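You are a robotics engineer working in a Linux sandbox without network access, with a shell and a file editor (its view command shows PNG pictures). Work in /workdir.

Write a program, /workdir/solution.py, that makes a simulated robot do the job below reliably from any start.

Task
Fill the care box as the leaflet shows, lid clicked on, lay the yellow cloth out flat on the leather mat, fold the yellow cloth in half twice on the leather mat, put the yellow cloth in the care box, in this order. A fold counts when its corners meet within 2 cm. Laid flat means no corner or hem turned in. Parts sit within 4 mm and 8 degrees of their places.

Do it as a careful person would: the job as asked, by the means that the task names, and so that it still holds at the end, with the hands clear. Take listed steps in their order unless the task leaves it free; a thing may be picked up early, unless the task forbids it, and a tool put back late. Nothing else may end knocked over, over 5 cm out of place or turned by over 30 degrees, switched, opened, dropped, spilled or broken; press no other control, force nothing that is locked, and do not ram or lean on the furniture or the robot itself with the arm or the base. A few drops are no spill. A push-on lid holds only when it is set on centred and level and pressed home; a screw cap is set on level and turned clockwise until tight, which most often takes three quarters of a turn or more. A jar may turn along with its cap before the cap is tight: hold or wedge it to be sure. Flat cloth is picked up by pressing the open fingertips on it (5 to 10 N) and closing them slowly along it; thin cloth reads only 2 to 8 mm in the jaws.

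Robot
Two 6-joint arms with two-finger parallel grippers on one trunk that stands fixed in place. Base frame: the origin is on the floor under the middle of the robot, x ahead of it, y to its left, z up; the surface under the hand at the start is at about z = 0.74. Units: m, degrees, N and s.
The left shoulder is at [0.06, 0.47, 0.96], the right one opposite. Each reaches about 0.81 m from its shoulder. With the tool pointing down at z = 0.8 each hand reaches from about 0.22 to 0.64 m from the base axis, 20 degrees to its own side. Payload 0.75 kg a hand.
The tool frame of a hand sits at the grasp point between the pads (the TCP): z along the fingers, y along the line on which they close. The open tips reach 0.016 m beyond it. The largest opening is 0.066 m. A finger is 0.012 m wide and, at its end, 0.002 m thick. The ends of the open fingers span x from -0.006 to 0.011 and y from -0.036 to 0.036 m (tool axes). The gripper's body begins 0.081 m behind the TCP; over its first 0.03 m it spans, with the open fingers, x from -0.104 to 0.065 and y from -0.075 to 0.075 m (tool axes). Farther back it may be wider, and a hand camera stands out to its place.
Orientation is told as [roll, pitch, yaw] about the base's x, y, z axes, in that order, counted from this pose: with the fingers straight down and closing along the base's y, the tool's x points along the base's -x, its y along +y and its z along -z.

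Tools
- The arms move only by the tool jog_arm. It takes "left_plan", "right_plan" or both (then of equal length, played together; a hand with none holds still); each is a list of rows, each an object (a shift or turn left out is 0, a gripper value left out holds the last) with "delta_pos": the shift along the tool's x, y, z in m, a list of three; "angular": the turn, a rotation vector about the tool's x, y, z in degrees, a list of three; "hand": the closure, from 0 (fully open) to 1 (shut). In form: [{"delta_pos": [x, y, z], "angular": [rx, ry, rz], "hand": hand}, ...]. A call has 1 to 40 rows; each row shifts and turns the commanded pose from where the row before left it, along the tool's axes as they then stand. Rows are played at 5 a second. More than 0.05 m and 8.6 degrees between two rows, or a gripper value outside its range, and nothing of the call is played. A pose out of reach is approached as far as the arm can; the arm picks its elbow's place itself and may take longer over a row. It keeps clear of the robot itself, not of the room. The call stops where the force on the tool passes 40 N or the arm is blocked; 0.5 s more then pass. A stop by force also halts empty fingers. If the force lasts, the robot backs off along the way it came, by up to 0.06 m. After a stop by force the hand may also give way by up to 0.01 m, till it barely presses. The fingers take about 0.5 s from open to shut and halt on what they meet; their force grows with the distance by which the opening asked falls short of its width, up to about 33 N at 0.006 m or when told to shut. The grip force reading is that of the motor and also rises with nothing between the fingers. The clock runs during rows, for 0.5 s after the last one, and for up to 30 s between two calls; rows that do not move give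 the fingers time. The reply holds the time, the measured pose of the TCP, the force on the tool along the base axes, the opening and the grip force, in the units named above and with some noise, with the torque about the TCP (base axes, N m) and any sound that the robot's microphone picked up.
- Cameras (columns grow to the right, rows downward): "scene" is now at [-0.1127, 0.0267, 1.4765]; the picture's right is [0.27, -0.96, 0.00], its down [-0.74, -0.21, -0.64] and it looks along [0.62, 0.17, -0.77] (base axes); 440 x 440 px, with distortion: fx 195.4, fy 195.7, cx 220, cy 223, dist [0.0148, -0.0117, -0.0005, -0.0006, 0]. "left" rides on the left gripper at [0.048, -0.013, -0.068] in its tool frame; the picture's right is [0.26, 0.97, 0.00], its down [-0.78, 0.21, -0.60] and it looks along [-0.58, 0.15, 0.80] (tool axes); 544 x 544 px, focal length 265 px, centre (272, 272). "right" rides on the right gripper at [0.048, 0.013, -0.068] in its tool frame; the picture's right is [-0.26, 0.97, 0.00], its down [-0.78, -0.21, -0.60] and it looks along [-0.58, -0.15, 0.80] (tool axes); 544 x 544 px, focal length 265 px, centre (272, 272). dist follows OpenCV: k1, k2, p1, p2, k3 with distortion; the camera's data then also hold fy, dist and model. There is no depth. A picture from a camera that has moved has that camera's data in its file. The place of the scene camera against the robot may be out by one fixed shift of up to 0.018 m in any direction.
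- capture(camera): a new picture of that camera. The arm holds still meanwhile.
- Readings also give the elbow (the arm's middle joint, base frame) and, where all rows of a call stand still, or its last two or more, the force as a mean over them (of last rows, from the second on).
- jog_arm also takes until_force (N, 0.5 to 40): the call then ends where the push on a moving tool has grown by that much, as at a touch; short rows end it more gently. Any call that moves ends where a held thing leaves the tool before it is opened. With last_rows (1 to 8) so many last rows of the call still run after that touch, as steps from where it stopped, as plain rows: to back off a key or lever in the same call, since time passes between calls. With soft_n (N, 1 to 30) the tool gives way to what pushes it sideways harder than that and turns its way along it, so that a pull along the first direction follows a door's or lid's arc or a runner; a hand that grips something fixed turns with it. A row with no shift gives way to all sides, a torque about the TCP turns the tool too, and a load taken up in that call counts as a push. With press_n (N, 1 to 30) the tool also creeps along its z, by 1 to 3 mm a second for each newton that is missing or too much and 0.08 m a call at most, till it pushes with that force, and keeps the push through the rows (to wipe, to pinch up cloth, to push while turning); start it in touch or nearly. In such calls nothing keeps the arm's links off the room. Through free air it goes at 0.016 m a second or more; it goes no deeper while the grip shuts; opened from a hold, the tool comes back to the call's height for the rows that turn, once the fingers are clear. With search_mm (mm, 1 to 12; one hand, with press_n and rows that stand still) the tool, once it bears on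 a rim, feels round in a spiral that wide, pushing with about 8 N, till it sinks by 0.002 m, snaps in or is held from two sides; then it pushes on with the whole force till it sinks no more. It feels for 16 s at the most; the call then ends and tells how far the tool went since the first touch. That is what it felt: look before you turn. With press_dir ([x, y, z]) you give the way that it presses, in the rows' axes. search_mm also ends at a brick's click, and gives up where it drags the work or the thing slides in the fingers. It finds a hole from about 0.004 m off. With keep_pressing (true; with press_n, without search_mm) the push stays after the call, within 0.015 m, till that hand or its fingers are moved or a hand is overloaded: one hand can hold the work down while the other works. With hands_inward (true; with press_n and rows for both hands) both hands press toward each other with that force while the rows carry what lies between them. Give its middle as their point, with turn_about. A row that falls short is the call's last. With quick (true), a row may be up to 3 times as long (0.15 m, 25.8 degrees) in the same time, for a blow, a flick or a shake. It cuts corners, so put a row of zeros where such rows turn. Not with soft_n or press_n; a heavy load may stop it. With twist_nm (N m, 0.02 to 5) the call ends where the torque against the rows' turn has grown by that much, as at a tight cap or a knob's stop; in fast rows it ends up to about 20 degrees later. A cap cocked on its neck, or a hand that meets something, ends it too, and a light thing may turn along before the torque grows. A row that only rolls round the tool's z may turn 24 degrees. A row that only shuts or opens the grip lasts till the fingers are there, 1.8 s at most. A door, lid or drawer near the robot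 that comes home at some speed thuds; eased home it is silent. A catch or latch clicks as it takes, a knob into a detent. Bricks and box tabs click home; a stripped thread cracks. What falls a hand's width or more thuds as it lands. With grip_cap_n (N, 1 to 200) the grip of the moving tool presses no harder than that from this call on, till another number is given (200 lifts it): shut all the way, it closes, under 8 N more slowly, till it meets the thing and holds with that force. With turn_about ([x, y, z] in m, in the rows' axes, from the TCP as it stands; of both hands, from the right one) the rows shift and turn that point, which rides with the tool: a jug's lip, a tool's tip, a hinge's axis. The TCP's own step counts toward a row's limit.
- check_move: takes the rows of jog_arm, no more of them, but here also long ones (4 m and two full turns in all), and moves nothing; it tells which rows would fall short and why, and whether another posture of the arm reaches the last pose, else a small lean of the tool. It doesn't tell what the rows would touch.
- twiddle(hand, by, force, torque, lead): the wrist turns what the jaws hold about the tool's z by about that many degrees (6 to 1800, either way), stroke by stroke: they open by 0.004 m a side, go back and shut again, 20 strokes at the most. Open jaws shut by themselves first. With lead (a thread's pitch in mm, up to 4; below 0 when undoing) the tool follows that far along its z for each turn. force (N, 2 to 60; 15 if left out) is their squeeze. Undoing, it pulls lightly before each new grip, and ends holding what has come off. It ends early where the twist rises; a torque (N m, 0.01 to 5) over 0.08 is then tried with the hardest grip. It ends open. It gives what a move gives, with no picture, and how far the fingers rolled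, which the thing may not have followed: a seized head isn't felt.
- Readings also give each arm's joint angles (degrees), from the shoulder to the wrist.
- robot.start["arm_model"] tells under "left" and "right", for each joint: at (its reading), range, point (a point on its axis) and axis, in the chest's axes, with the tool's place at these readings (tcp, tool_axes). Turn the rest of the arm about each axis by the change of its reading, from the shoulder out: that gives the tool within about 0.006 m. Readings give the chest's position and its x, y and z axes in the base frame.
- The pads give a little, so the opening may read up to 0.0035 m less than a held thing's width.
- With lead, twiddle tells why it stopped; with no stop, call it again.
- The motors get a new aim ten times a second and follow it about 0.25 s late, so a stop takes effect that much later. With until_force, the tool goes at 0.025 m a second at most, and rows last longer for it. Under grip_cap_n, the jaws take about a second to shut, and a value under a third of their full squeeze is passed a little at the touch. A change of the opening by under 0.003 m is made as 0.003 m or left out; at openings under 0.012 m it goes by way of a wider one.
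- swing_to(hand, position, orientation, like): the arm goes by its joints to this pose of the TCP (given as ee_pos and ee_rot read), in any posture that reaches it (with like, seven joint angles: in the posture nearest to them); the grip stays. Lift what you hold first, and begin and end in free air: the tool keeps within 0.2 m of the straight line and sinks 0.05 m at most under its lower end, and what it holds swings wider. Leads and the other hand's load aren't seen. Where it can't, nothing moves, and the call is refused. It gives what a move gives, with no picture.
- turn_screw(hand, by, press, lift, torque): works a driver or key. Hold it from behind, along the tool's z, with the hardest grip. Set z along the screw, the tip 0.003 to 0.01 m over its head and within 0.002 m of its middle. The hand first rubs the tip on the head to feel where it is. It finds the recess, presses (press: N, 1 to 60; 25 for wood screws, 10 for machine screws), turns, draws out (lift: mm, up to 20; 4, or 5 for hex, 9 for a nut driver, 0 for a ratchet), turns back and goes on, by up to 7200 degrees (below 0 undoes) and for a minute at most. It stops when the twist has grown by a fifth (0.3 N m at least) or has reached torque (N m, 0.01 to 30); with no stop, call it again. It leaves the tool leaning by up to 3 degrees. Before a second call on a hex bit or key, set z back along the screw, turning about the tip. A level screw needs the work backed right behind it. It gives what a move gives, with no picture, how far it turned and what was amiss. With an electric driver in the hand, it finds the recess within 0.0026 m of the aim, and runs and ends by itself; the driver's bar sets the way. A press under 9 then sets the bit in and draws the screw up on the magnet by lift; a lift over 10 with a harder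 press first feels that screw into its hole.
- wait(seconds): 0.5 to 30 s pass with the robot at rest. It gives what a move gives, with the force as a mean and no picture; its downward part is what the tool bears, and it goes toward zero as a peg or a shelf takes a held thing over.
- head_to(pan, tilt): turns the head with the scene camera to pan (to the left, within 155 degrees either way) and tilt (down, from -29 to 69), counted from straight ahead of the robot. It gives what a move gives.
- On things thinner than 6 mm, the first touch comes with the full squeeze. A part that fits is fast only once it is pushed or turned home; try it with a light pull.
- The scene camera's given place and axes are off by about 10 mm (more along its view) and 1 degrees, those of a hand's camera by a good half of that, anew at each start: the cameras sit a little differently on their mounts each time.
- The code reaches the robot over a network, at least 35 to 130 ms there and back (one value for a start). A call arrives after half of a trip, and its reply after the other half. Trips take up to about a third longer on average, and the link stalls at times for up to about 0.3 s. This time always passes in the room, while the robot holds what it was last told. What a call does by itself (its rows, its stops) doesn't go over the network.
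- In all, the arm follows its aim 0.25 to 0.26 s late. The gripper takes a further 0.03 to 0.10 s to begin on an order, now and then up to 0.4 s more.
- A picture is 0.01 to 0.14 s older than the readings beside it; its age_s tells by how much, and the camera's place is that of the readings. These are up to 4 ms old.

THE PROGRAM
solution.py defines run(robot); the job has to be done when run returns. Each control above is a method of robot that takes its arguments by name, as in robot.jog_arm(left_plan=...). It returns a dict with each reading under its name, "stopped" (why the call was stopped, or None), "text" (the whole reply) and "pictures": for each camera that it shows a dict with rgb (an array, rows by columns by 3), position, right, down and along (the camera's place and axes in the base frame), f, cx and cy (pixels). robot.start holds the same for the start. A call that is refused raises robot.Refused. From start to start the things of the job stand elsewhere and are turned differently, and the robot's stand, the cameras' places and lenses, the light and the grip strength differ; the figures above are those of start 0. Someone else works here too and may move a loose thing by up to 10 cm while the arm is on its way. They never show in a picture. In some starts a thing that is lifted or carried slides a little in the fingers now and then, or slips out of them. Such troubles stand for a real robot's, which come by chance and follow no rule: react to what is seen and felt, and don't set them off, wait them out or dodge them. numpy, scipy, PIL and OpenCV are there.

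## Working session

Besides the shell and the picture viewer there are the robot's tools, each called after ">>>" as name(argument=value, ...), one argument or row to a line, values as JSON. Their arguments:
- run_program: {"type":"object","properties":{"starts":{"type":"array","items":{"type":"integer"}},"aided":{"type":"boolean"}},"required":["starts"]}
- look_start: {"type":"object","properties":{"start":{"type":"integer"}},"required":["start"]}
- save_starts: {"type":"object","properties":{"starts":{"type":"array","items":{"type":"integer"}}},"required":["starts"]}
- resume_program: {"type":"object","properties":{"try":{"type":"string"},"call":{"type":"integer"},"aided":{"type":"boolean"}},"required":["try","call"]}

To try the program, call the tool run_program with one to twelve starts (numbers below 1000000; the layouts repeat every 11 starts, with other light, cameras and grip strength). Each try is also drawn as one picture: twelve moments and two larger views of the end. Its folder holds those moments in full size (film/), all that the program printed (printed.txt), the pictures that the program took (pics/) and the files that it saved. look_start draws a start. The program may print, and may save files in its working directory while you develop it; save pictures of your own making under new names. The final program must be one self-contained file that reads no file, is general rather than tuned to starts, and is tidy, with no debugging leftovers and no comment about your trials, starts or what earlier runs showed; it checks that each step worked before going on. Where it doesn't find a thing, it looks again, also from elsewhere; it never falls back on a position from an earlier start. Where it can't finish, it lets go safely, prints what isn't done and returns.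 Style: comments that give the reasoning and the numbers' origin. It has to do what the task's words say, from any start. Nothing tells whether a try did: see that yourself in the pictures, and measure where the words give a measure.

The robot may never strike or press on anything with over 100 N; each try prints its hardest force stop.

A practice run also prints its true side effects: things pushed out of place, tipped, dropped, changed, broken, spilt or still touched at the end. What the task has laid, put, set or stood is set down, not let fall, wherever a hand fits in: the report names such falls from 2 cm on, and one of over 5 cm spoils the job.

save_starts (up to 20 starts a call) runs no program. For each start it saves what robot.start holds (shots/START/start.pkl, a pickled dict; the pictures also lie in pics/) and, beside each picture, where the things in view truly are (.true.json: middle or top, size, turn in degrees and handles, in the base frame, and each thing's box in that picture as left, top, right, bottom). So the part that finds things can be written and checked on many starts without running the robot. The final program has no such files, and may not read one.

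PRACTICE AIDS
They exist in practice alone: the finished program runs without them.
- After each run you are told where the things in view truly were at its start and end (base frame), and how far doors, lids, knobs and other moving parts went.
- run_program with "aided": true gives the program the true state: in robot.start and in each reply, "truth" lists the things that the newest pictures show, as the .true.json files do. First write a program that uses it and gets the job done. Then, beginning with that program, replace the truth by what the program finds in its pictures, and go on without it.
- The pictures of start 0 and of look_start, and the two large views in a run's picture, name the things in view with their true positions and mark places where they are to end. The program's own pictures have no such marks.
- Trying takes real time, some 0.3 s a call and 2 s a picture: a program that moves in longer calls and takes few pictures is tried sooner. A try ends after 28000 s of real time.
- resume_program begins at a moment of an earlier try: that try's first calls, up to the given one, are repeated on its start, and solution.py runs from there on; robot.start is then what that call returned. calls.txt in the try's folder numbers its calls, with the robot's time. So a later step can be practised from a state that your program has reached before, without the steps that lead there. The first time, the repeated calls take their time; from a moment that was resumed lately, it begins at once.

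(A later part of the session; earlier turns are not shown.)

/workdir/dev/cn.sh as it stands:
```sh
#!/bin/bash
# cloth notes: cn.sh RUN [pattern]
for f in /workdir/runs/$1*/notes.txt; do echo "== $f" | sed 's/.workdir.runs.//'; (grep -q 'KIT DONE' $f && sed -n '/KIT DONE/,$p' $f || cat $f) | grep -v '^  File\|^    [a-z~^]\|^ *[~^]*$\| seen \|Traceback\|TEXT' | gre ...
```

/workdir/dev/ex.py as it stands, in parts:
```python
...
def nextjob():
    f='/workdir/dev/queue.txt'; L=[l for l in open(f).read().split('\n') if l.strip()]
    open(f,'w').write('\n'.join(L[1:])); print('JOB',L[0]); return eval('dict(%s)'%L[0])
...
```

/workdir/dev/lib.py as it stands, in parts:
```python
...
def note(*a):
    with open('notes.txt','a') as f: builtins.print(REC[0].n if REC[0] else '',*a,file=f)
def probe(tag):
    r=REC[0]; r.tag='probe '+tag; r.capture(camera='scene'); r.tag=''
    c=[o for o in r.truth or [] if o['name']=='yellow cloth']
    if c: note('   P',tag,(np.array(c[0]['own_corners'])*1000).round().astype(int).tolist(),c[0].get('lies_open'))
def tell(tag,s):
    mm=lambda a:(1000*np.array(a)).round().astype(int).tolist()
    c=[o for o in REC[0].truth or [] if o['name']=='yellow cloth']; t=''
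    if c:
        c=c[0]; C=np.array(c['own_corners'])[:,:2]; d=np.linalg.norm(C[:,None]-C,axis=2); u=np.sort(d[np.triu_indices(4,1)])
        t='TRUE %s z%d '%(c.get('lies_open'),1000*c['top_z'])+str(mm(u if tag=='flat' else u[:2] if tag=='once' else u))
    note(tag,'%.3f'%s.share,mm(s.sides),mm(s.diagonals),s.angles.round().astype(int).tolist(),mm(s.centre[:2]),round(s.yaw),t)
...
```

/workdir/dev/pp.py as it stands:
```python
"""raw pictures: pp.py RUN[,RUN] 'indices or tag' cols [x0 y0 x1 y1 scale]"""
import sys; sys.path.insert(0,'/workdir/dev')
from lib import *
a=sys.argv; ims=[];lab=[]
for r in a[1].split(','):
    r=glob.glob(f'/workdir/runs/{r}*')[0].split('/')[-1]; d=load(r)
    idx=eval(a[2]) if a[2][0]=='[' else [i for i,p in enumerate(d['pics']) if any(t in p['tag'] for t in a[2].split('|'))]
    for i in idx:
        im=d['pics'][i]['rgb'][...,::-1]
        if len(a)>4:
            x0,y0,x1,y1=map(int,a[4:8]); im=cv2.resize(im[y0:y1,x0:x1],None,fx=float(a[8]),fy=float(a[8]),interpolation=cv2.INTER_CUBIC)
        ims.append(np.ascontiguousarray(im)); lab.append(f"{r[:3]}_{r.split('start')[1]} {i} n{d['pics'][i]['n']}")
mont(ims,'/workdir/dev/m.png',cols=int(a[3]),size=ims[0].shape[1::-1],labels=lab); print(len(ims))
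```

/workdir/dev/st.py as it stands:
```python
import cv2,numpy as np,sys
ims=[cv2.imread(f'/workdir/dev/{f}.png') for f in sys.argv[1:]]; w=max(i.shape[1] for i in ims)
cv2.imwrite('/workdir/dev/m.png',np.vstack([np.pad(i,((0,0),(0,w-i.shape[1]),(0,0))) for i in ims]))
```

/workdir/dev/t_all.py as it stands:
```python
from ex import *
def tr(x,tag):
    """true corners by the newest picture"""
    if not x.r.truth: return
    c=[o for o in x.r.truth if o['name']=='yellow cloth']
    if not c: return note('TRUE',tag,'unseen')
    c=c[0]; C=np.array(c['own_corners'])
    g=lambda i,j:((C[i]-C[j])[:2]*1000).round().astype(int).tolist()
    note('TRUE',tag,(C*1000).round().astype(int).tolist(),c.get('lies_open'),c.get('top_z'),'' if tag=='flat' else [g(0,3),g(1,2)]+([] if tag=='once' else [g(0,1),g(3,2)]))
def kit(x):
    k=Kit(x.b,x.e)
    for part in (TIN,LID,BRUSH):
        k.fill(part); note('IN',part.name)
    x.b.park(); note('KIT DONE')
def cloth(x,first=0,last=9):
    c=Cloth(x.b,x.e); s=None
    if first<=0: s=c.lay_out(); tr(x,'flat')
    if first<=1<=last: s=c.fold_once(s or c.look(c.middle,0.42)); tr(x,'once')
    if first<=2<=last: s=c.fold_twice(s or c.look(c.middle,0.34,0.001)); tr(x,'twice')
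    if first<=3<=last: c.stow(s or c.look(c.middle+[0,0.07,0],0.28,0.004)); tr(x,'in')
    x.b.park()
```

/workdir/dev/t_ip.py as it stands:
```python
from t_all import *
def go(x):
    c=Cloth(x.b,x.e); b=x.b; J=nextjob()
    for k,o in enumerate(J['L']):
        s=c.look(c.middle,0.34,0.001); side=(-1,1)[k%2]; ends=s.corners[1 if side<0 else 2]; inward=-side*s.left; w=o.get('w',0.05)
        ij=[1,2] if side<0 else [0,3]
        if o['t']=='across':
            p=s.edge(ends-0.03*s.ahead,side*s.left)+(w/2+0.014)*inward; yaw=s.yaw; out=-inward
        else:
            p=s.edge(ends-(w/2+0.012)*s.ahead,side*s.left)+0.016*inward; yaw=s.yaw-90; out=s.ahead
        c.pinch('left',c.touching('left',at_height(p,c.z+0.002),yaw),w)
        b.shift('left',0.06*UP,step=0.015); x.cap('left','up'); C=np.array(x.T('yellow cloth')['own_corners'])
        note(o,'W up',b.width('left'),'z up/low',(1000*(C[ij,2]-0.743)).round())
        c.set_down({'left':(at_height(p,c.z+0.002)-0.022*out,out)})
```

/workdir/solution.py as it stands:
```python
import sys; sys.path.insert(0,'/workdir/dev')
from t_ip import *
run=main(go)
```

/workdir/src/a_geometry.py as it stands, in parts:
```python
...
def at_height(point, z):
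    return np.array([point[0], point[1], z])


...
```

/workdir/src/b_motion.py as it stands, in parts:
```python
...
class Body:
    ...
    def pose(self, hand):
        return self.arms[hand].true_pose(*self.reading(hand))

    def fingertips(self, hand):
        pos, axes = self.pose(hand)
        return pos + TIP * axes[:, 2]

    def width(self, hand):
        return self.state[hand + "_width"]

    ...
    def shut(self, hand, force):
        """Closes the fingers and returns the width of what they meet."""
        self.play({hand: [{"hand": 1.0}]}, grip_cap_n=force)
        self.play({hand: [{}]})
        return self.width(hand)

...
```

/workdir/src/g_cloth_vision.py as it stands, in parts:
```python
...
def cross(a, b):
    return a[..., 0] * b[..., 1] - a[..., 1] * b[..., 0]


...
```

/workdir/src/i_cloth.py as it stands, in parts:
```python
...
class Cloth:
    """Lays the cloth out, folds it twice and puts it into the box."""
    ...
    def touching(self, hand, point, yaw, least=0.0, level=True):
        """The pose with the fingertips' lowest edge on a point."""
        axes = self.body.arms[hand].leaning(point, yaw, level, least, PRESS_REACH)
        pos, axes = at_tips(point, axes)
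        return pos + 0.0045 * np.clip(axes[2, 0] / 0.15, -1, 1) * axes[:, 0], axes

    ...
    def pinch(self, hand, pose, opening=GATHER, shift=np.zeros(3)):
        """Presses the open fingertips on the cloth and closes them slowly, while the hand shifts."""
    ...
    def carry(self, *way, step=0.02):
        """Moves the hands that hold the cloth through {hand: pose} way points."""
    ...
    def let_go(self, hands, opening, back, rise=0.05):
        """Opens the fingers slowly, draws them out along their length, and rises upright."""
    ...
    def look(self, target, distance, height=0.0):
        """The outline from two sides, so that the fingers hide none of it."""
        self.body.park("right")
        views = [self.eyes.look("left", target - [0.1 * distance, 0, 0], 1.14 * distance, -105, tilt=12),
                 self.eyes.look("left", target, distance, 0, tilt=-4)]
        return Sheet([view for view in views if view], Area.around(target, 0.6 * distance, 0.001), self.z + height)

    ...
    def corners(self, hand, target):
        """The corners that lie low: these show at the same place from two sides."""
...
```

View /workdir/dev/m.png

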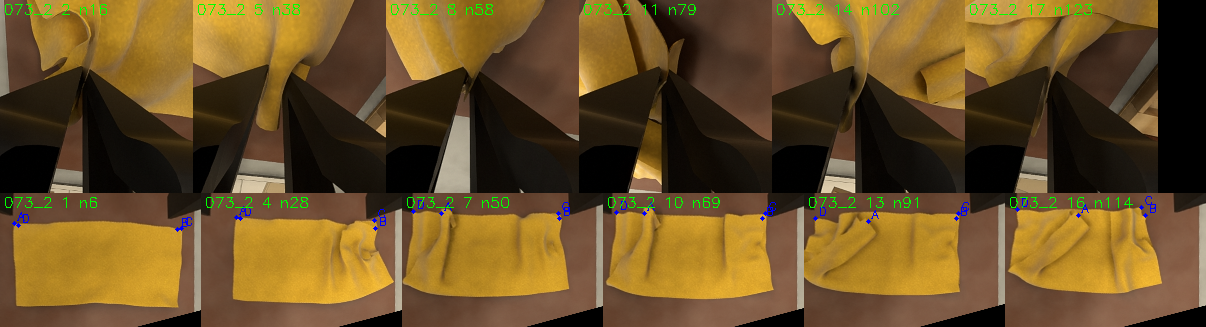

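```bash
cd /workdir; cat > dev/t_tent.py <<'E'
from t_all import *
def tent(c,s,a=0.0,w=0.05,back=0.04,end=0.1,lean=45):
    b=c.body; left=s.left
    spot=s.corners.mean(0)+a*s.ahead
    ok=c.pinch('left',c.touching('left',at_height(spot,c.z+0.002),s.yaw),w)
    if b.width('left')>0.005: note('full',b.shut('left',200))
    tips,axes=b.fingertips('left'),b.pose('left')[1]
    def at(d,h,l):
        turn=rot(np.radians(l)*np.cross(UP,left)); return {'left':(tips+d*left+h*UP-TIP*turn@axes[:,2],turn@axes)}
    c.carry(at(0,0.165,0),step=0.015); probe('up')
    c.carry(at(-back-0.01,0.16,20),*(at((end+back)*t-back,0.135-0.119*t,20+(lean-20)*t) for t in np.linspace(0,1,6)),step=0.012); probe('down')
    c.let_go(['left'],0.02,0.025)
    s=c.look(tips+(end-0.06)*left,0.28,0.004); tell('twice',s); return s
def go(x):
    c=Cloth(x.b,x.e); b=x.b; J=nextjob()
    s=c.look(c.middle,0.34,0.001); s=tent(c,s,**J); tr(x,'twice')
E
echo "a=0.0" > dev/queue.txt; sed -i 's/t_ip/t_tent/' solution.py
```

```text
(no output)
```

>>> resume_program(
  try="068_start2",
  call=400,
  aided=true,
)

```text
start 2: the program ran to its end; ended at 594 s after 25 calls; force stops 0; side effects: none; picture: runs/074_start2/film.png
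truly, at the start (base frame, m): care box middle [0.457, 0.382, 0.753], turned 84.0 degrees; polish tin middle [0.476, -0.088, 0.759], turned -104.0 degrees; polish brush middle [0.615, -0.075, 0.757], turned -3.0 degrees; polish tin lid middle [0.607, -0.167, 0.745], turned 68.0 degrees; yellow cloth middle [0.389, -0.132, 0.758], its own corners [[0.358, -0.022, 0.741], [0.364, -0.124, 0.741], [0.49, -0.229, 0.741], [0.319, -0.151, 0.741]], 24% lying open; leather mat top [0.455, 0.195, 0.742], turned -90.0 degrees; care box top [0.494, 0.378, 0.747], turned 84.0 degrees; drip pan middle [0.315, -0.26, 0.745], turned -90.0 degrees; drip pan middle [0.41, -0.26, 0.745], turned -90.0 degrees; drip pan middle [0.5, -0.307, 0.745], turned -90.0 degrees; drip pan middle [0.315, -0.355, 0.745], turned -90.0 degrees; drip pan middle [0.41, -0.355, 0.745], turned -90.0 degrees; short candle arm middle [0.585, -0.32, 0.767], turned -90.0 degrees
truly, at the end (base frame, m): care box middle [0.442, 0.503, 0.751], turned -91.0 degrees; polish brush middle [0.546, 0.458, 0.762], turned 90.0 degrees; polish tin lid middle [0.548, 0.568, 0.78], turned 146.0 degrees; yellow cloth middle [0.405, 0.226, 0.747], its own corners [[0.47, 0.153, 0.743], [0.444, 0.149, 0.746], [0.476, 0.148, 0.743], [0.459, 0.148, 0.743]], 26% lying open; leather mat top [0.455, 0.195, 0.742], turned -90.0 degrees; care box top [0.405, 0.504, 0.745], turned -91.0 degrees; drip pan middle [0.315, -0.355, 0.745], turned -90.0 degrees; drip pan middle [0.41, -0.355, 0.745], turned -90.0 degrees; long candle arm middle [0.31, -0.595, 0.769], turned -90.0 degrees; drip pan middle [0.315, -0.26, 0.745], turned -90.0 degrees; drip pan middle [0.41, -0.26, 0.745], turned -90.0 degrees; drip pan middle [0.5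, -0.307, 0.745], turned -90.0 degrees; candlestick foot middle [0.49, -0.595, 0.819], turned -90.0 degrees; care kit leaflet middle [0.798, 0.187, 0.873], turned -89.0 degrees; short candle arm middle [0.585, -0.32, 0.767], turned -90.0 degrees
JOB a=0.0
```

```bash
cd /workdir; dev/cn.sh 074 . 200; python dev/pp.py 074 'up|down' 2 110 130 260 280 2; cp dev/m.png dev/m1.png; python dev/tv.py 074 '[-1]' 1 0.29 0.08 0.54 0.36 0.001; python dev/st.py m1 m
```

```text
== 074_start2/notes.txt
11    pinch left [ 1.1  0.1 -0.8] 0
12    width 0.0022
14    P up [[461, 179, 759], [443, 161, 769], [454, 148, 763], [453, 179, 764]] 0.09
16    P down [[470, 154, 743], [444, 149, 746], [476, 148, 743], [459, 148, 743]] 0.25
25 twice 0.251 [149, 137, 144, 140] [202, 201] [120, 102, 100, 104] [413, 225] -6 TRUE 0.26 z767 [8, 12, 15, 17, 26, 32]
25 TRUE twice [[470, 153, 743], [444, 149, 746], [476, 148, 743], [459, 148, 743]] 0.26 0.767 [[11, 5], [-32, 1], [26, 4], [-17, 0]]
2
1
```

View /workdir/dev/m.png

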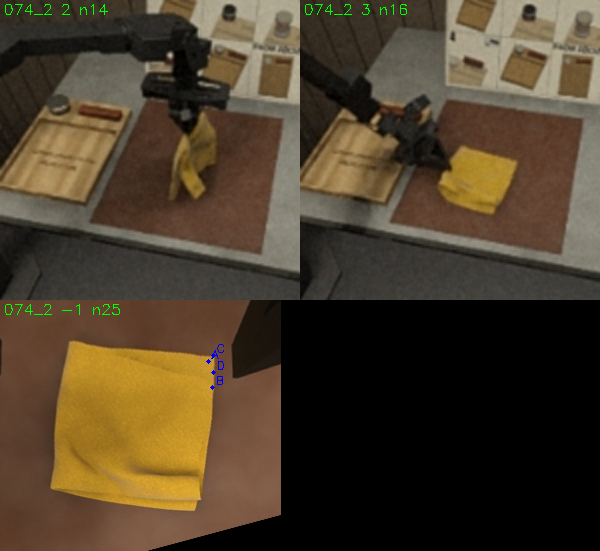

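```bash
cd /workdir; printf 'a=0.035\na=0.055\n' > dev/queue.txt; sed -i "s/c.carry(at(0,0.165,0),step=0.015); probe('up')/c.carry(at(0,0.165,0),step=0.015); probe('up')/" dev/t_tent.py
```

```text
(no output)
```

>>> resume_program(
  try="068_start2",
  call=400,
  aided=true,
)

```text
start 2: the program ran to its end; ended at 596 s after 27 calls; force stops 0; side effects: none; picture: runs/075_start2/film.png
truly, at the start (base frame, m): care box middle [0.457, 0.382, 0.753], turned 84.0 degrees; polish tin middle [0.476, -0.088, 0.759], turned -104.0 degrees; polish brush middle [0.615, -0.075, 0.757], turned -3.0 degrees; polish tin lid middle [0.607, -0.167, 0.745], turned 68.0 degrees; yellow cloth middle [0.389, -0.132, 0.758], its own corners [[0.358, -0.022, 0.741], [0.364, -0.124, 0.741], [0.49, -0.229, 0.741], [0.319, -0.151, 0.741]], 24% lying open; leather mat top [0.455, 0.195, 0.742], turned -90.0 degrees; care box top [0.494, 0.378, 0.747], turned 84.0 degrees; drip pan middle [0.315, -0.26, 0.745], turned -90.0 degrees; drip pan middle [0.41, -0.26, 0.745], turned -90.0 degrees; drip pan middle [0.5, -0.307, 0.745], turned -90.0 degrees; drip pan middle [0.315, -0.355, 0.745], turned -90.0 degrees; drip pan middle [0.41, -0.355, 0.745], turned -90.0 degrees; short candle arm middle [0.585, -0.32, 0.767], turned -90.0 degrees
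truly, at the end (base frame, m): care box middle [0.442, 0.503, 0.751], turned -91.0 degrees; polish tin middle [0.548, 0.568, 0.764], turned -43.0 degrees; polish brush middle [0.546, 0.458, 0.762], turned 90.0 degrees; polish tin lid middle [0.548, 0.568, 0.78], turned 146.0 degrees; yellow cloth middle [0.421, 0.207, 0.757], its own corners [[0.479, 0.182, 0.75], [0.455, 0.169, 0.745], [0.417, 0.055, 0.743], [0.457, 0.288, 0.743]], 26% lying open; leather mat top [0.455, 0.195, 0.742], turned -90.0 degrees; care box top [0.405, 0.504, 0.745], turned -91.0 degrees; drip pan middle [0.315, -0.355, 0.745], turned -90.0 degrees; drip pan middle [0.41, -0.355, 0.745], turned -90.0 degrees; long candle arm middle [0.31, -0.595, 0.769], turned -90.0 degrees; drip pan middle [0.315, -0.26, 0.745], turned -90.0 degrees; care kit leaflet middle [0.798, 0.187, 0.873], turned -89.0 degrees; drip pan middle [0.41, -0.26, 0.745], turned -90.0 degrees; drip pan middle [0.5, -0.307, 0.745], turned -90.0 degrees; candlestick foot middle [0.49, -0.595, 0.819], turned -90.0 degrees; short candle arm middle [0.585, -0.32, 0.767], turned -90.0 degrees
JOB a=0.035
```

>>> resume_program(
  try="068_start2",
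  call=400,
  aided=true,
)

```text
start 2: the program ran to its end; ended at 594 s after 25 calls; force stops 0; side effects: none; picture: runs/076_start2/film.png
truly, at the start (base frame, m): care box middle [0.457, 0.382, 0.753], turned 84.0 degrees; polish tin middle [0.476, -0.088, 0.759], turned -104.0 degrees; polish brush middle [0.615, -0.075, 0.757], turned -3.0 degrees; polish tin lid middle [0.607, -0.167, 0.745], turned 68.0 degrees; yellow cloth middle [0.389, -0.132, 0.758], its own corners [[0.358, -0.022, 0.741], [0.364, -0.124, 0.741], [0.49, -0.229, 0.741], [0.319, -0.151, 0.741]], 24% lying open; leather mat top [0.455, 0.195, 0.742], turned -90.0 degrees; care box top [0.494, 0.378, 0.747], turned 84.0 degrees; drip pan middle [0.315, -0.26, 0.745], turned -90.0 degrees; drip pan middle [0.41, -0.26, 0.745], turned -90.0 degrees; drip pan middle [0.5, -0.307, 0.745], turned -90.0 degrees; drip pan middle [0.315, -0.355, 0.745], turned -90.0 degrees; drip pan middle [0.41, -0.355, 0.745], turned -90.0 degrees; short candle arm middle [0.585, -0.32, 0.767], turned -90.0 degrees
truly, at the end (base frame, m): care box middle [0.442, 0.503, 0.751], turned -91.0 degrees; polish tin middle [0.548, 0.568, 0.764], turned -43.0 degrees; polish brush middle [0.546, 0.458, 0.762], turned 90.0 degrees; polish tin lid middle [0.548, 0.568, 0.78], turned 146.0 degrees; yellow cloth middle [0.438, 0.214, 0.751], its own corners [[0.507, 0.205, 0.743], [0.508, 0.168, 0.746], [0.532, 0.163, 0.743], [0.509, 0.17, 0.743]], 25% lying open; leather mat top [0.455, 0.195, 0.742], turned -90.0 degrees; care box top [0.405, 0.504, 0.745], turned -91.0 degrees; drip pan middle [0.315, -0.355, 0.745], turned -90.0 degrees; drip pan middle [0.41, -0.355, 0.745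], turned -90.0 degrees; care kit leaflet middle [0.798, 0.187, 0.873], turned -89.0 degrees; long candle arm middle [0.31, -0.595, 0.769], turned -90.0 degrees; drip pan middle [0.315, -0.26, 0.745], turned -90.0 degrees; drip pan middle [0.41, -0.26, 0.745], turned -90.0 degrees; drip pan middle [0.5, -0.307, 0.745], turned -90.0 degrees; candlestick foot middle [0.49, -0.595, 0.819], turned -90.0 degrees; short candle arm middle [0.585, -0.32, 0.767], turned -90.0 degrees
JOB a=0.055
```

```bash
cd /workdir; dev/cn.sh 075 . 200; dev/cn.sh 076 . 200; python dev/pp.py 075,076 'up' 2 110 130 260 280 1.7; cp dev/m.png dev/m1.png; python dev/tv.py 075,076 '[-1]' 2 0.29 0.08 0.54 0.36 0.0011; python dev/st.py m1 m
```

```text
== 075_start2/notes.txt
13    pinch left [ 2.9 -0.5 -0.6] 0
14    width 0.0019
16    P up [[496, 181, 772], [467, 179, 780], [417, 55, 743], [474, 314, 751]] 0.28
18    P down [[479, 182, 754], [454, 172, 747], [418, 56, 743], [458, 288, 745]] 0.25
27 twice 0.232 [37, 251, 100, 195] [246, 213] [124, 103, 97, 135] [435, 192] 3 TRUE 0.26 z802 [27, 108, 119, 120, 141, 236]
27 TRUE twice [[479, 182, 750], [455, 169, 745], [417, 55, 743], [457, 288, 743]] 0.26 0.802 [[22, -106], [38, 114], [24, 13], [40, 233]]
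== 076_start2/notes.txt
11    pinch left [ 0.7 -0.4 -0.6] 0
12    width 0.0022
14    P up [[522, 206, 785], [513, 149, 791], [533, 161, 775], [514, 201, 785]] 0.13
16    P down [[507, 205, 743], [508, 169, 746], [532, 164, 743], [509, 170, 743]] 0.25
25 twice 0.234 [125, 146, 145, 143] [193, 202] [92, 101, 99, 99] [448, 211] 23 TRUE 0.25 z774 [2, 24, 25, 35, 37, 49]
25 TRUE twice [[507, 205, 743], [508, 168, 746], [532, 163, 743], [509, 170, 743]] 0.25 0.774 [[-2, 35], [-24, 5], [-1, 37], [-23, 7]]
2
2
```

View /workdir/dev/m.png

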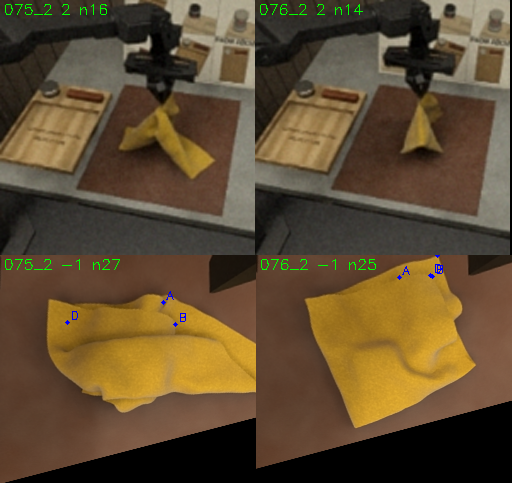

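```bash
cd /workdir; ls; wc -l src/*.py dev/*.py; cat src/i_cloth.py
```

```text
dev
pics
runs
shots
solution.py
src
start0
    99 src/a_geometry.py
   283 src/b_motion.py
   257 src/c_vision.py
    85 src/d_things.py
   197 src/d_tparts.py
   107 src/e_survey.py
   151 src/f_eyes.py
    99 src/g_cloth_vision.py
   385 src/h_kit.py
   357 src/i_cloth.py
    63 dev/base.py
    13 dev/boxgeo.py
   185 dev/ex.py
    46 dev/fing.py
    73 dev/fit1.py
    46 dev/fit2.py
    19 dev/fit3.py
    14 dev/ik2.py
   120 dev/kin.py
     8 dev/lg.py
    50 dev/lib.py
    11 dev/ls.py
    12 dev/mont.py
    14 dev/ortho.py
    16 dev/ov.py
     6 dev/pm.py
    13 dev/pp.py
    18 dev/pv.py
    19 dev/sag.py
     3 dev/st.py
    21 dev/t_all.py
    24 dev/t_box.py
    13 dev/t_c.py
    23 dev/t_cal.py
    33 dev/t_cal2.py
    38 dev/t_cal3.py
    13 dev/t_drag.py
    25 dev/t_eg.py
     9 dev/t_f.py
     6 dev/t_f2.py
    18 dev/t_flip.py
    11 dev/t_i.py
    11 dev/t_id.py
    15 dev/t_id2.py
    12 dev/t_id3.py
    11 dev/t_in.py
    14 dev/t_ip.py
    70 dev/t_items.py
     7 dev/t_k.py
    13 dev/t_k2.py
     7 dev/t_kit.py
     5 dev/t_l.py
    10 dev/t_o.py
    19 dev/t_p.py
    19 dev/t_q.py
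    15 dev/t_r.py
    28 dev/t_reg.py
    19 dev/t_s.py
     5 dev/t_sp.py
    16 dev/t_tent.py
    10 dev/t_x.py
     7 dev/t_z.py
    21 dev/tv.py
  3337 total
# ----------------------------------------------------------------------------
# Handling the cloth
# ----------------------------------------------------------------------------
PRESS_REACH = 0.575      # a hand that presses needs some bend left in its arm
GATHER = 0.044           # the least opening that raises a pleat: narrower, the cloth stays flat
INSIDE = 0.011           # from a hem to the fingers' middle
SLACK = 0.004
SQUEEZE = 15             # well over the friction of the pressed fingertips


class Cloth:
    """Lays the cloth out, folds it twice and puts it into the box."""

    def __init__(self, body, eyes):
        self.body, self.eyes = body, eyes
        self.z = eyes.mat[2] + 0.001
        # The cloth's place: on the mat's near right part, where both hands reach its sides.
        self.middle = at_height(eyes.mat, self.z) - [0.025, 0.01, 0]

    # -- single moves ------------------------------------------------------------
    def carried(self, hand, point, yaw):
        """The most upright pose with the fingertips at a point."""
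        return at_tips(point, self.body.arms[hand].leaning(np.asarray(point), yaw))

    def touching(self, hand, point, yaw, least=0.0, level=True):
        """The pose with the fingertips' lowest edge on a point."""
        axes = self.body.arms[hand].leaning(point, yaw, level, least, PRESS_REACH)
        pos, axes = at_tips(point, axes)
        return pos + 0.0045 * np.clip(axes[2, 0] / 0.15, -1, 1) * axes[:, 0], axes

    def come_down(self, hand, pose, opening, within=0.001):
        body = self.body
        body.travel(hand, *raised(pose, 0.03), opening=opening)
        body.move(hand, raised(pose, 0.012), step=0.02)
        body.settle(hand, within=within, tries=3)
        if body.move(hand, raised(pose, 0.001), step=0.01):
            raise Miss("the fingers met something hard")

    def holds(self, hand):
        return 0.0007 < self.body.width(hand) < 0.025

    def pinch(self, hand, pose, opening=GATHER, shift=np.zeros(3)):
        """Presses the open fingertips on the cloth and closes them slowly, while the hand shifts."""
        body = self.body
        self.come_down(hand, pose, opening)
        body.press(hand, 7, [{}] * 5)
        note("   pinch", hand, (1000 * (body.pose(hand)[0] - pose[0])).round(1), round(attitude_parts(pose[1])[1]))
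        pos, axes = body.aim[hand]
        rows = body.rows(hand, [(pos + t * shift, axes) for t in np.linspace(0, 1, 8)[1:]])
        for row, width in zip(rows, np.linspace(opening, 0, 8)[1:]):
            row["hand"] = 1 - width / MAX_OPEN
        body.press(hand, 7, rows + [{}], grip_cap_n=SQUEEZE)
        if body.width(hand) > 0.006:            # a pleat that settles reads as a slip, and ends the call
            body.press(hand, 7, [{"hand": 1.0}, {}, {}], grip_cap_n=SQUEEZE)
        note("   width", body.width(hand))
        return self.holds(hand)

    def rub(self, hand, force, *way, step=0.006):
        """Presses on where the hand stands, and goes on pressing through some poses."""
        body, poses = self.body, []
        for pose in way:
            poses += body.line(hand, poses[-1] if poses else body.aim[hand], pose, step, turn=6)
        body.press(hand, force, [{}] * 3 + body.rows(hand, poses))

    def carry(self, *way, step=0.02):
        """Moves the hands that hold the cloth through {hand: pose} way points."""
        body, hands = self.body, list(way[0])
        if len(hands) == 2:
            stopped = body.move_both(*way, step=step)
        else:
            stopped = body.move(hands[0], *(goal[hands[0]] for goal in way), step=step)
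        if stopped or not all(self.holds(hand) for hand in hands):
            raise Miss("the cloth slipped")

    def let_go(self, hands, opening, back, rise=0.05):
        """Opens the fingers slowly, draws them out along their length, and rises upright."""
        body, plans = self.body, {}
        body.set_opening(hands, opening, 3)
        for hand in hands:
            start = pos, axes = body.aim[hand]
            out = pos - back * axes[:, 2], axes
            above = self.carried(hand, out[0] + axes @ PAD + rise * UP, attitude_parts(axes)[0])
            plans[hand] = body.rows(hand, body.line(hand, start, out, 0.01) + body.line(hand, out, above, 0.02))
        body.play(plans)
        body.set_opening(hands, MAX_OPEN, grip_cap_n=200)

    def unhand(self, hand, outward, opening):
        """Lets go of a hem that stands up between leaning fingers.

        The lower finger backs away level, so that the hem slides down its face and is not dragged.
        """
        body = self.body
        pos, axes = body.aim[hand]
        apart = axes[:, 1] * np.sign(axes[:, 1] @ outward)
        widths = np.linspace(0, opening, 7)[1:]
        rows = body.rows(hand, [(pos + w / 2 * (apart - 2 * apart[2] * UP), axes) for w in widths])
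        for row, width in zip(rows, widths):
            row["hand"] = 1 - width / MAX_OPEN
        if body.play({hand: rows + [{}]}):      # opening reads as a slip
            note("   unhand stopped")
            body.set_opening([hand], opening, 2)
        body.shift(hand, 0.05 * UP, step=0.015)
        body.set_opening([hand], MAX_OPEN, grip_cap_n=200)

    def set_down(self, places, pull=0.0):
        """Undoes pinches.  `places` gives each hand's point and the way to its free end of cloth.

        The free end hangs from the fingers, so the hand lands moving away from it.  Then
        the fingers open under pressure, and the outer one draws the pleat flat.
        """
        body, landing, plans = self.body, {}, {}
        for hand, (point, outward) in places.items():
            axes = body.arms[hand].leaning(point - 0.012 * outward * np.sign(outward @ (body.arms[hand].shoulder - point)), attitude_parts(body.aim[hand][1])[0], True, reach=PRESS_REACH)
            landing[hand] = at_tips(point - 0.012 * outward + 0.002 * UP, axes)
        self.carry({hand: (pos + 0.012 * places[hand][1] + 0.02 * UP, axes) for hand, (pos, axes) in landing.items()})
        body.settle(*places, within=0.003)
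        self.carry(landing, step=0.008)
        for hand, (pos, axes) in landing.items():
            outward, slope = places[hand][1], abs(axes[2, 1])
            drawn = pos + (0.012 + pull) * outward
            widths = np.linspace(0, GATHER, 7)[1:]
            poses = [(pos + t * (drawn - pos), axes) for t in (0, 0, 0, 0.5, 1)]
            poses += [(drawn + w / 2 * (outward + slope * UP), axes) for w in widths]
            plans[hand] = body.rows(hand, poses) + [{}]
            for row, width in zip(plans[hand][5:], widths):
                row["hand"] = 1 - width / MAX_OPEN
        if body.play(plans, press_n=4):         # opening reads as a slip
            body.set_opening(list(places), GATHER, 2)
        note("   set down", [(1000 * (body.pose(h)[0] - body.aim[h][0])).round().tolist() + [round(1000 * body.fingertips(h)[2])] for h in places])
        body.play({hand: body.rows(hand, body.line(hand, body.aim[hand], raised(body.aim[hand], 0.05), 0.015)) for hand in places})
        body.set_opening(list(places), MAX_OPEN, grip_cap_n=200)

    # -- looking -----------------------------------------------------------------
    def rough_look(self):
        return Sheet([self.eyes.overview()], Area((0.22, -0.45), (0.72, 0.68), 0.003), self.z + 0.005)

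    def look(self, target, distance, height=0.0):
        """The outline from two sides, so that the fingers hide none of it."""
        self.body.park("right")
        views = [self.eyes.look("left", target - [0.1 * distance, 0, 0], 1.14 * distance, -105, tilt=12),
                 self.eyes.look("left", target, distance, 0, tilt=-4)]
        return Sheet([view for view in views if view], Area.around(target, 0.6 * distance, 0.001), self.z + height)

    def close_look(self, hand, place, within):
        """The corner nearest to a place, seen from above by the hand that is to pinch it."""
        for turn in (0, -50, 50):
            view = self.eyes.look(hand, place, 0.22, self.body.arms[hand].outward(place) + turn)
            found = seen_corners(view, Area.around(place, 0.12, 0.0007), self.z) if view else []
            found = [corner for corner in found if norm(corner.tip - place) < within]
            if found:
                return min(found, key=lambda corner: norm(corner.tip - place))
        return None

    def corners(self, hand, target):
        """The corners that lie low: these show at the same place from two sides."""
        found, out = [], self.body.arms[hand].outward(target)
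        for turn in (-75, 0, 75):
            view = self.eyes.look(hand, target, 0.32, out + turn)
            found += seen_corners(view, Area.around(target, 0.27, 0.001), self.z) if view else []
        note("   seen", [((1000 * c.tip[:2]).round().tolist(), [round(bearing(h)) for h in c.hems], np.round(c.lengths, 3).tolist()) for c in found])
        return [corner for corner in found if sum(norm(corner.tip - other.tip) < 0.008 for other in found) > 1]

    # -- laying out --------------------------------------------------------------
    def pinch_corner(self, hand, corner, hem):
        """Gathers one of a corner's two hems, right beside the corner.  Returns the hand's yaw against that hem."""
        arm = self.body.arms[hand]
        point = corner.tip + (GATHER / 2 + 0.009) * corner.hems[hem] + INSIDE * corner.hems[1 - hem]
        out, along = arm.outward(point), bearing(corner.hems[hem])
        yaw = out + wrap(along + 90 - out, 180)
        pose = self.touching(hand, point, yaw)
        if not (arm.reaches(*pose) and self.pinch(hand, pose)):
            raise Miss("a corner of the cloth was not gripped")
        return wrap(yaw - along)

    def draw_out(self, corner):
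        """Drags a corner along the table's near edge, so that the cloth trails to its right."""
        hand = "right"
        corner = self.close_look(hand, corner.tip, 0.015)
        if corner is None:
            raise Miss("a corner of the cloth was lost from sight")
        self.pinch_corner(hand, corner, np.argmin([hem[1] for hem in corner.hems]))
        start = self.body.fingertips(hand)
        goal = np.array([0.325, start[1] + 0.19, self.z])
        yaw = attitude_parts(self.body.aim[hand][1])[0]
        way = [(at_height(start, self.z + 0.03), yaw), (goal + [0.005, -0.09, 0.03], 0), (goal + 0.03 * UP, 0)]
        self.carry(*({hand: self.carried(hand, point, yaw)} for point, yaw in way))
        self.set_down({hand: (goal, heading(90))})
        return goal + [-0.012, GATHER + 0.009, 0]

    def spread(self, left, right):
        """Lifts the cloth by two neighbouring corners and lays it on the mat, towards the robot."""
        body = self.body
        body.park()
        right = self.close_look("right", right, 0.02)
        body.park()
        left = self.close_look("left", left, 0.05)
        if left is None or right is None:
            raise Miss("a corner of the cloth was lost from sight")
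        yaws = {"left": self.pinch_corner("left", left, 1), "right": self.pinch_corner("right", right, 0)}
        note("   yaws", yaws)
        apart = CLOTH_SIDE - 2 * INSIDE - SLACK
        edge = self.middle - [CLOTH_SIDE / 2, 0, 0]

        def both(ahead, height, aside=0.0, narrower=0.0):
            return {hand: self.carried(hand, edge + [ahead, aside + side * (apart - narrower) / 2, height], yaws[hand])
                    for hand, side in zip(HANDS, (1, -1))}

        aside = (left.tip[1] + right.tip[1]) / 2 - edge[1]
        probe("pinched")
        self.carry({hand: raised(body.aim[hand], 0.05) for hand in HANDS},
                   both(0.065, 0.26, 0.8 * aside, 0.03), both(0.105, 0.36, 0.45 * aside, 0.01), both(0.245, 0.31), step=0.025)
        self.carry(both(0.29, 0.275), both(0.17, 0.19), both(0.05, 0.1), both(-0.022, 0.055), both(-0.045, 0.02))
        body.set_opening(HANDS, 0.03, 2)
        body.move_both(both(-0.06, 0.03), both(-0.06, 0.08), step=0.015)
        body.set_opening(HANDS, MAX_OPEN, grip_cap_n=200)

    def draw_back(self, sheet):
        """Draws the cloth to its place by the middle of its far hem."""
        start = sheet.edge((sheet.corners[1] + sheet.corners[2]) / 2, sheet.ahead) - 0.012 * sheet.ahead
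        end = self.middle + [CLOTH_SIDE / 2 - 0.012, 0, 0]
        self.come_down("left", self.touching("left", start, 0, level=False), 0.0, within=0.002)
        self.rub("left", 4, raised(self.touching("left", end, 0, level=False), 0.001))
        self.body.shift("left", 0.03 * UP, step=0.015)
        self.body.set_opening(["left"], MAX_OPEN)

    def lay_out(self):
        lead = None
        for _ in range(8):
            sheet = self.rough_look()
            note("rough", sheet.centre, round(sheet.share, 2))
            corners = self.corners("right", sheet.centre)
            if lead is None:
                lead = self.draw_out(min(corners, key=lambda corner: corner.tip[0]))
                continue
            partners = [corner.tip for corner in corners if 0.19 < norm(corner.tip - lead) < 0.32]
            if not partners:
                raise Trouble("no partner")
            return self.flatten(lead, min(partners, key=lambda tip: tip[0]))
        raise Trouble("the cloth does not lie flat")

    def flatten(self, left, right):
        for _ in range(3):
            self.spread(left, right)
            self.draw_back(self.look(self.middle - [0.04, 0, 0], 0.42))
            sheet = self.look(self.middle, 0.42)
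            tell("flat", sheet)
            if sheet.is_rectangle(CLOTH_SIDE, CLOTH_SIDE, 0.024) and sheet.angles.max() < 110:
                return sheet
            left, right = sheet.corners[[3, 0]]
        raise Trouble("the cloth does not lie flat")

    # -- folding -----------------------------------------------------------------
    def fold_once(self, sheet):
        """Lifts the cloth by the middles of its sides, and lays the two hanging halves down together."""
        body, corners = self.body, sheet.corners
        middles = {"right": (corners[0] + corners[1]) / 2, "left": (corners[2] + corners[3]) / 2}
        left = unit(middles["left"] - middles["right"])
        near = np.cross(UP, left)
        spots = {"left": sheet.edge(middles["left"], left) - 0.011 * left,
                 "right": sheet.edge(middles["right"], -left) + 0.011 * left}
        note("spots", spots)
        if not (self.pinch("left", self.touching("left", spots["left"], bearing(-left)))
                and self.pinch("right", self.touching("right", spots["right"], bearing(left), 24))):
            raise Miss("the cloth's sides were not gripped")
        held = {hand: (body.fingertips(hand), body.pose(hand)[1]) for hand in HANDS}

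        def both(nearer, height, lean):
            turn = rot(np.radians(lean) * np.cross(UP, near))
            return {hand: (tips + nearer * near + height * UP - TIP * turn @ axes[:, 2], turn @ axes)
                    for hand, (tips, axes) in held.items()}

        self.carry(both(0, 0.165, 0), step=0.015)
        self.carry(both(-0.05, 0.16, 20), *(both(0.125 * t - 0.04, 0.135 - 0.119 * t, 20 + 25 * t)
                                            for t in np.linspace(0, 1, 6)), step=0.012)
        self.let_go(HANDS, 0.02, 0.025)
        sheet = self.look(self.middle, 0.34, 0.001)
        tell("once", sheet)
        return sheet

    def fold_twice(self, sheet):
        """Takes both layers at the right end and lays them on the left end.

        A pinch from above takes the upper layer only.  So one finger stands still on
        the cloth, and the other, a little lower, ploughs both hems up from the mat.
        """
        body, left, opening = self.body, sheet.left, 0.05
        end = sheet.edge(sheet.corners[1] - self.a * sheet.ahead, -left)
        pos, axes = self.touching("left", end + (opening / 2 - 0.005) * left + 0.001 * UP, sheet.yaw)
        turn = rot(np.radians(4) * sheet.ahead)
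        if not self.pinch("left", (pos + TIP * (axes - turn @ axes)[:, 2], turn @ axes), opening, 0.6 * opening * left):
            raise Miss("the cloth's end was not gripped")
        start, axes = body.fingertips("left"), body.pose("left")[1]
        held = (start - end) @ left - 0.005
        note("   held", held)
        goal = sheet.edge(sheet.corners[2] - (self.a - self.bias) * sheet.ahead, left) - self.L * left + 0.012 * UP
        way = []
        for t in np.linspace(0.1, 1, 10):
            turned = rot(-np.radians(self.lean + 4) * t * sheet.ahead) @ axes
            tips = start + (goal - start) * (1 - np.cos(np.pi * t)) / 2 + self.H * np.sin(np.pi * t) * UP
            way.append({"left": (tips - TIP * turned[:, 2], turned)})
        self.carry(*way[:5], step=0.015)
        probe("mid")
        self.carry(*way[5:], step=0.015)
        probe("end")
        body.settle("left", within=0.002, tries=2)
        self.unhand("left", left, 0.055)
        sheet = self.look(sheet.centre + 0.07 * left, 0.28, 0.004)
        tell("twice", sheet)
        return sheet

    a, bias, H, lean, L = 0.05, 0.005, 0.08, 25, 0.04

    # -- into the box ------------------------------------------------------------
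    def turn_round(self, sheet, place):
        """Turns the folded cloth under the open fingertips, so that its spine faces the box."""
        first = -125 + sheet.yaw
        self.come_down("left", at_tips(sheet.centre + 0.003 * UP, attitude(first)), MAX_OPEN, within=0.002)
        self.rub("left", 3, *(at_tips(sheet.centre + t * (place - sheet.centre) + 0.004 * UP, attitude(first + t * (55 - first)))
                              for t in (0.5, 1)))
        self.body.shift("left", 0.04 * UP, step=0.015)

    def trailing(self, point):
        """The pose that leans back over the dragged cloth as far as the side bench leaves room."""
        room = self.eyes.mat[1] + BENCH_BEYOND_MAT - point[1]
        lean = np.radians(np.arange(45, 4, -1))
        clear = 0.146 * np.sin(lean) + 0.078 * np.cos(lean) < room        # the far corner of the gripper's body
        return at_tips(point, attitude(0, np.degrees(lean[clear.argmax() if clear.any() else -1]), -90))

    def stow(self, sheet):
        body = self.body
        tray = placed(self.eyes.find_box(), [*TRAY, BOX_FLOOR - BOX_HEIGHT])
        place = np.array([tray[0], self.middle[1], sheet.centre[2]])
        self.turn_round(sheet, place)
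        sheet = self.look(place, 0.28, 0.004)
        tell("turned", sheet)
        # The lower finger slides along the mat under the spine.
        spine, opening = at_height(sheet.edge(sheet.centre, sheet.left), self.z - 0.001), 0.035
        axes = attitude(sheet.yaw, 45, sheet.yaw - 90)
        pos, axes = at_tips(spine + 0.008 * sheet.left - (opening / 2 + 0.002) * axes[:, 1] * np.sign(-axes[2, 1]), axes)
        self.come_down("left", (pos, axes), opening, within=0.002)
        self.rub("left", 5, (pos - 0.028 * sheet.left + 0.001 * UP, axes), step=0.004)
        body.resync("left")
        pos = body.aim["left"][0]
        rows = body.rows("left", body.line("left", (pos, axes), (pos + 0.45 * opening * axes[:, 1] * np.sign(-axes[2, 1]), axes), 1, count=4))
        for row, width in zip(rows, np.linspace(opening, 0, 5)[1:]):
            row["hand"] = 1 - width / MAX_OPEN
        body.play({"left": rows + [{}]})
        note("   scoop", body.width("left"))
        if not self.holds("left"):
            raise Miss("the folded cloth was not gripped")
        body.resync("left")
        way = [[tray[0], spine[1] + 0.02, self.z + 0.042], tray + [0, -0.05, 0.04], tray + [0, 0.02, 0.035], tray + [0, 0.055, 0.017]]
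        self.carry(*({"left": self.trailing(point)} for point in way), step=0.015)
        probe("in")
        self.let_go(["left"], 0.025, 0.025)
        sheet = self.look(tray, 0.28, 0.008)
        tell("stowed", sheet)
```

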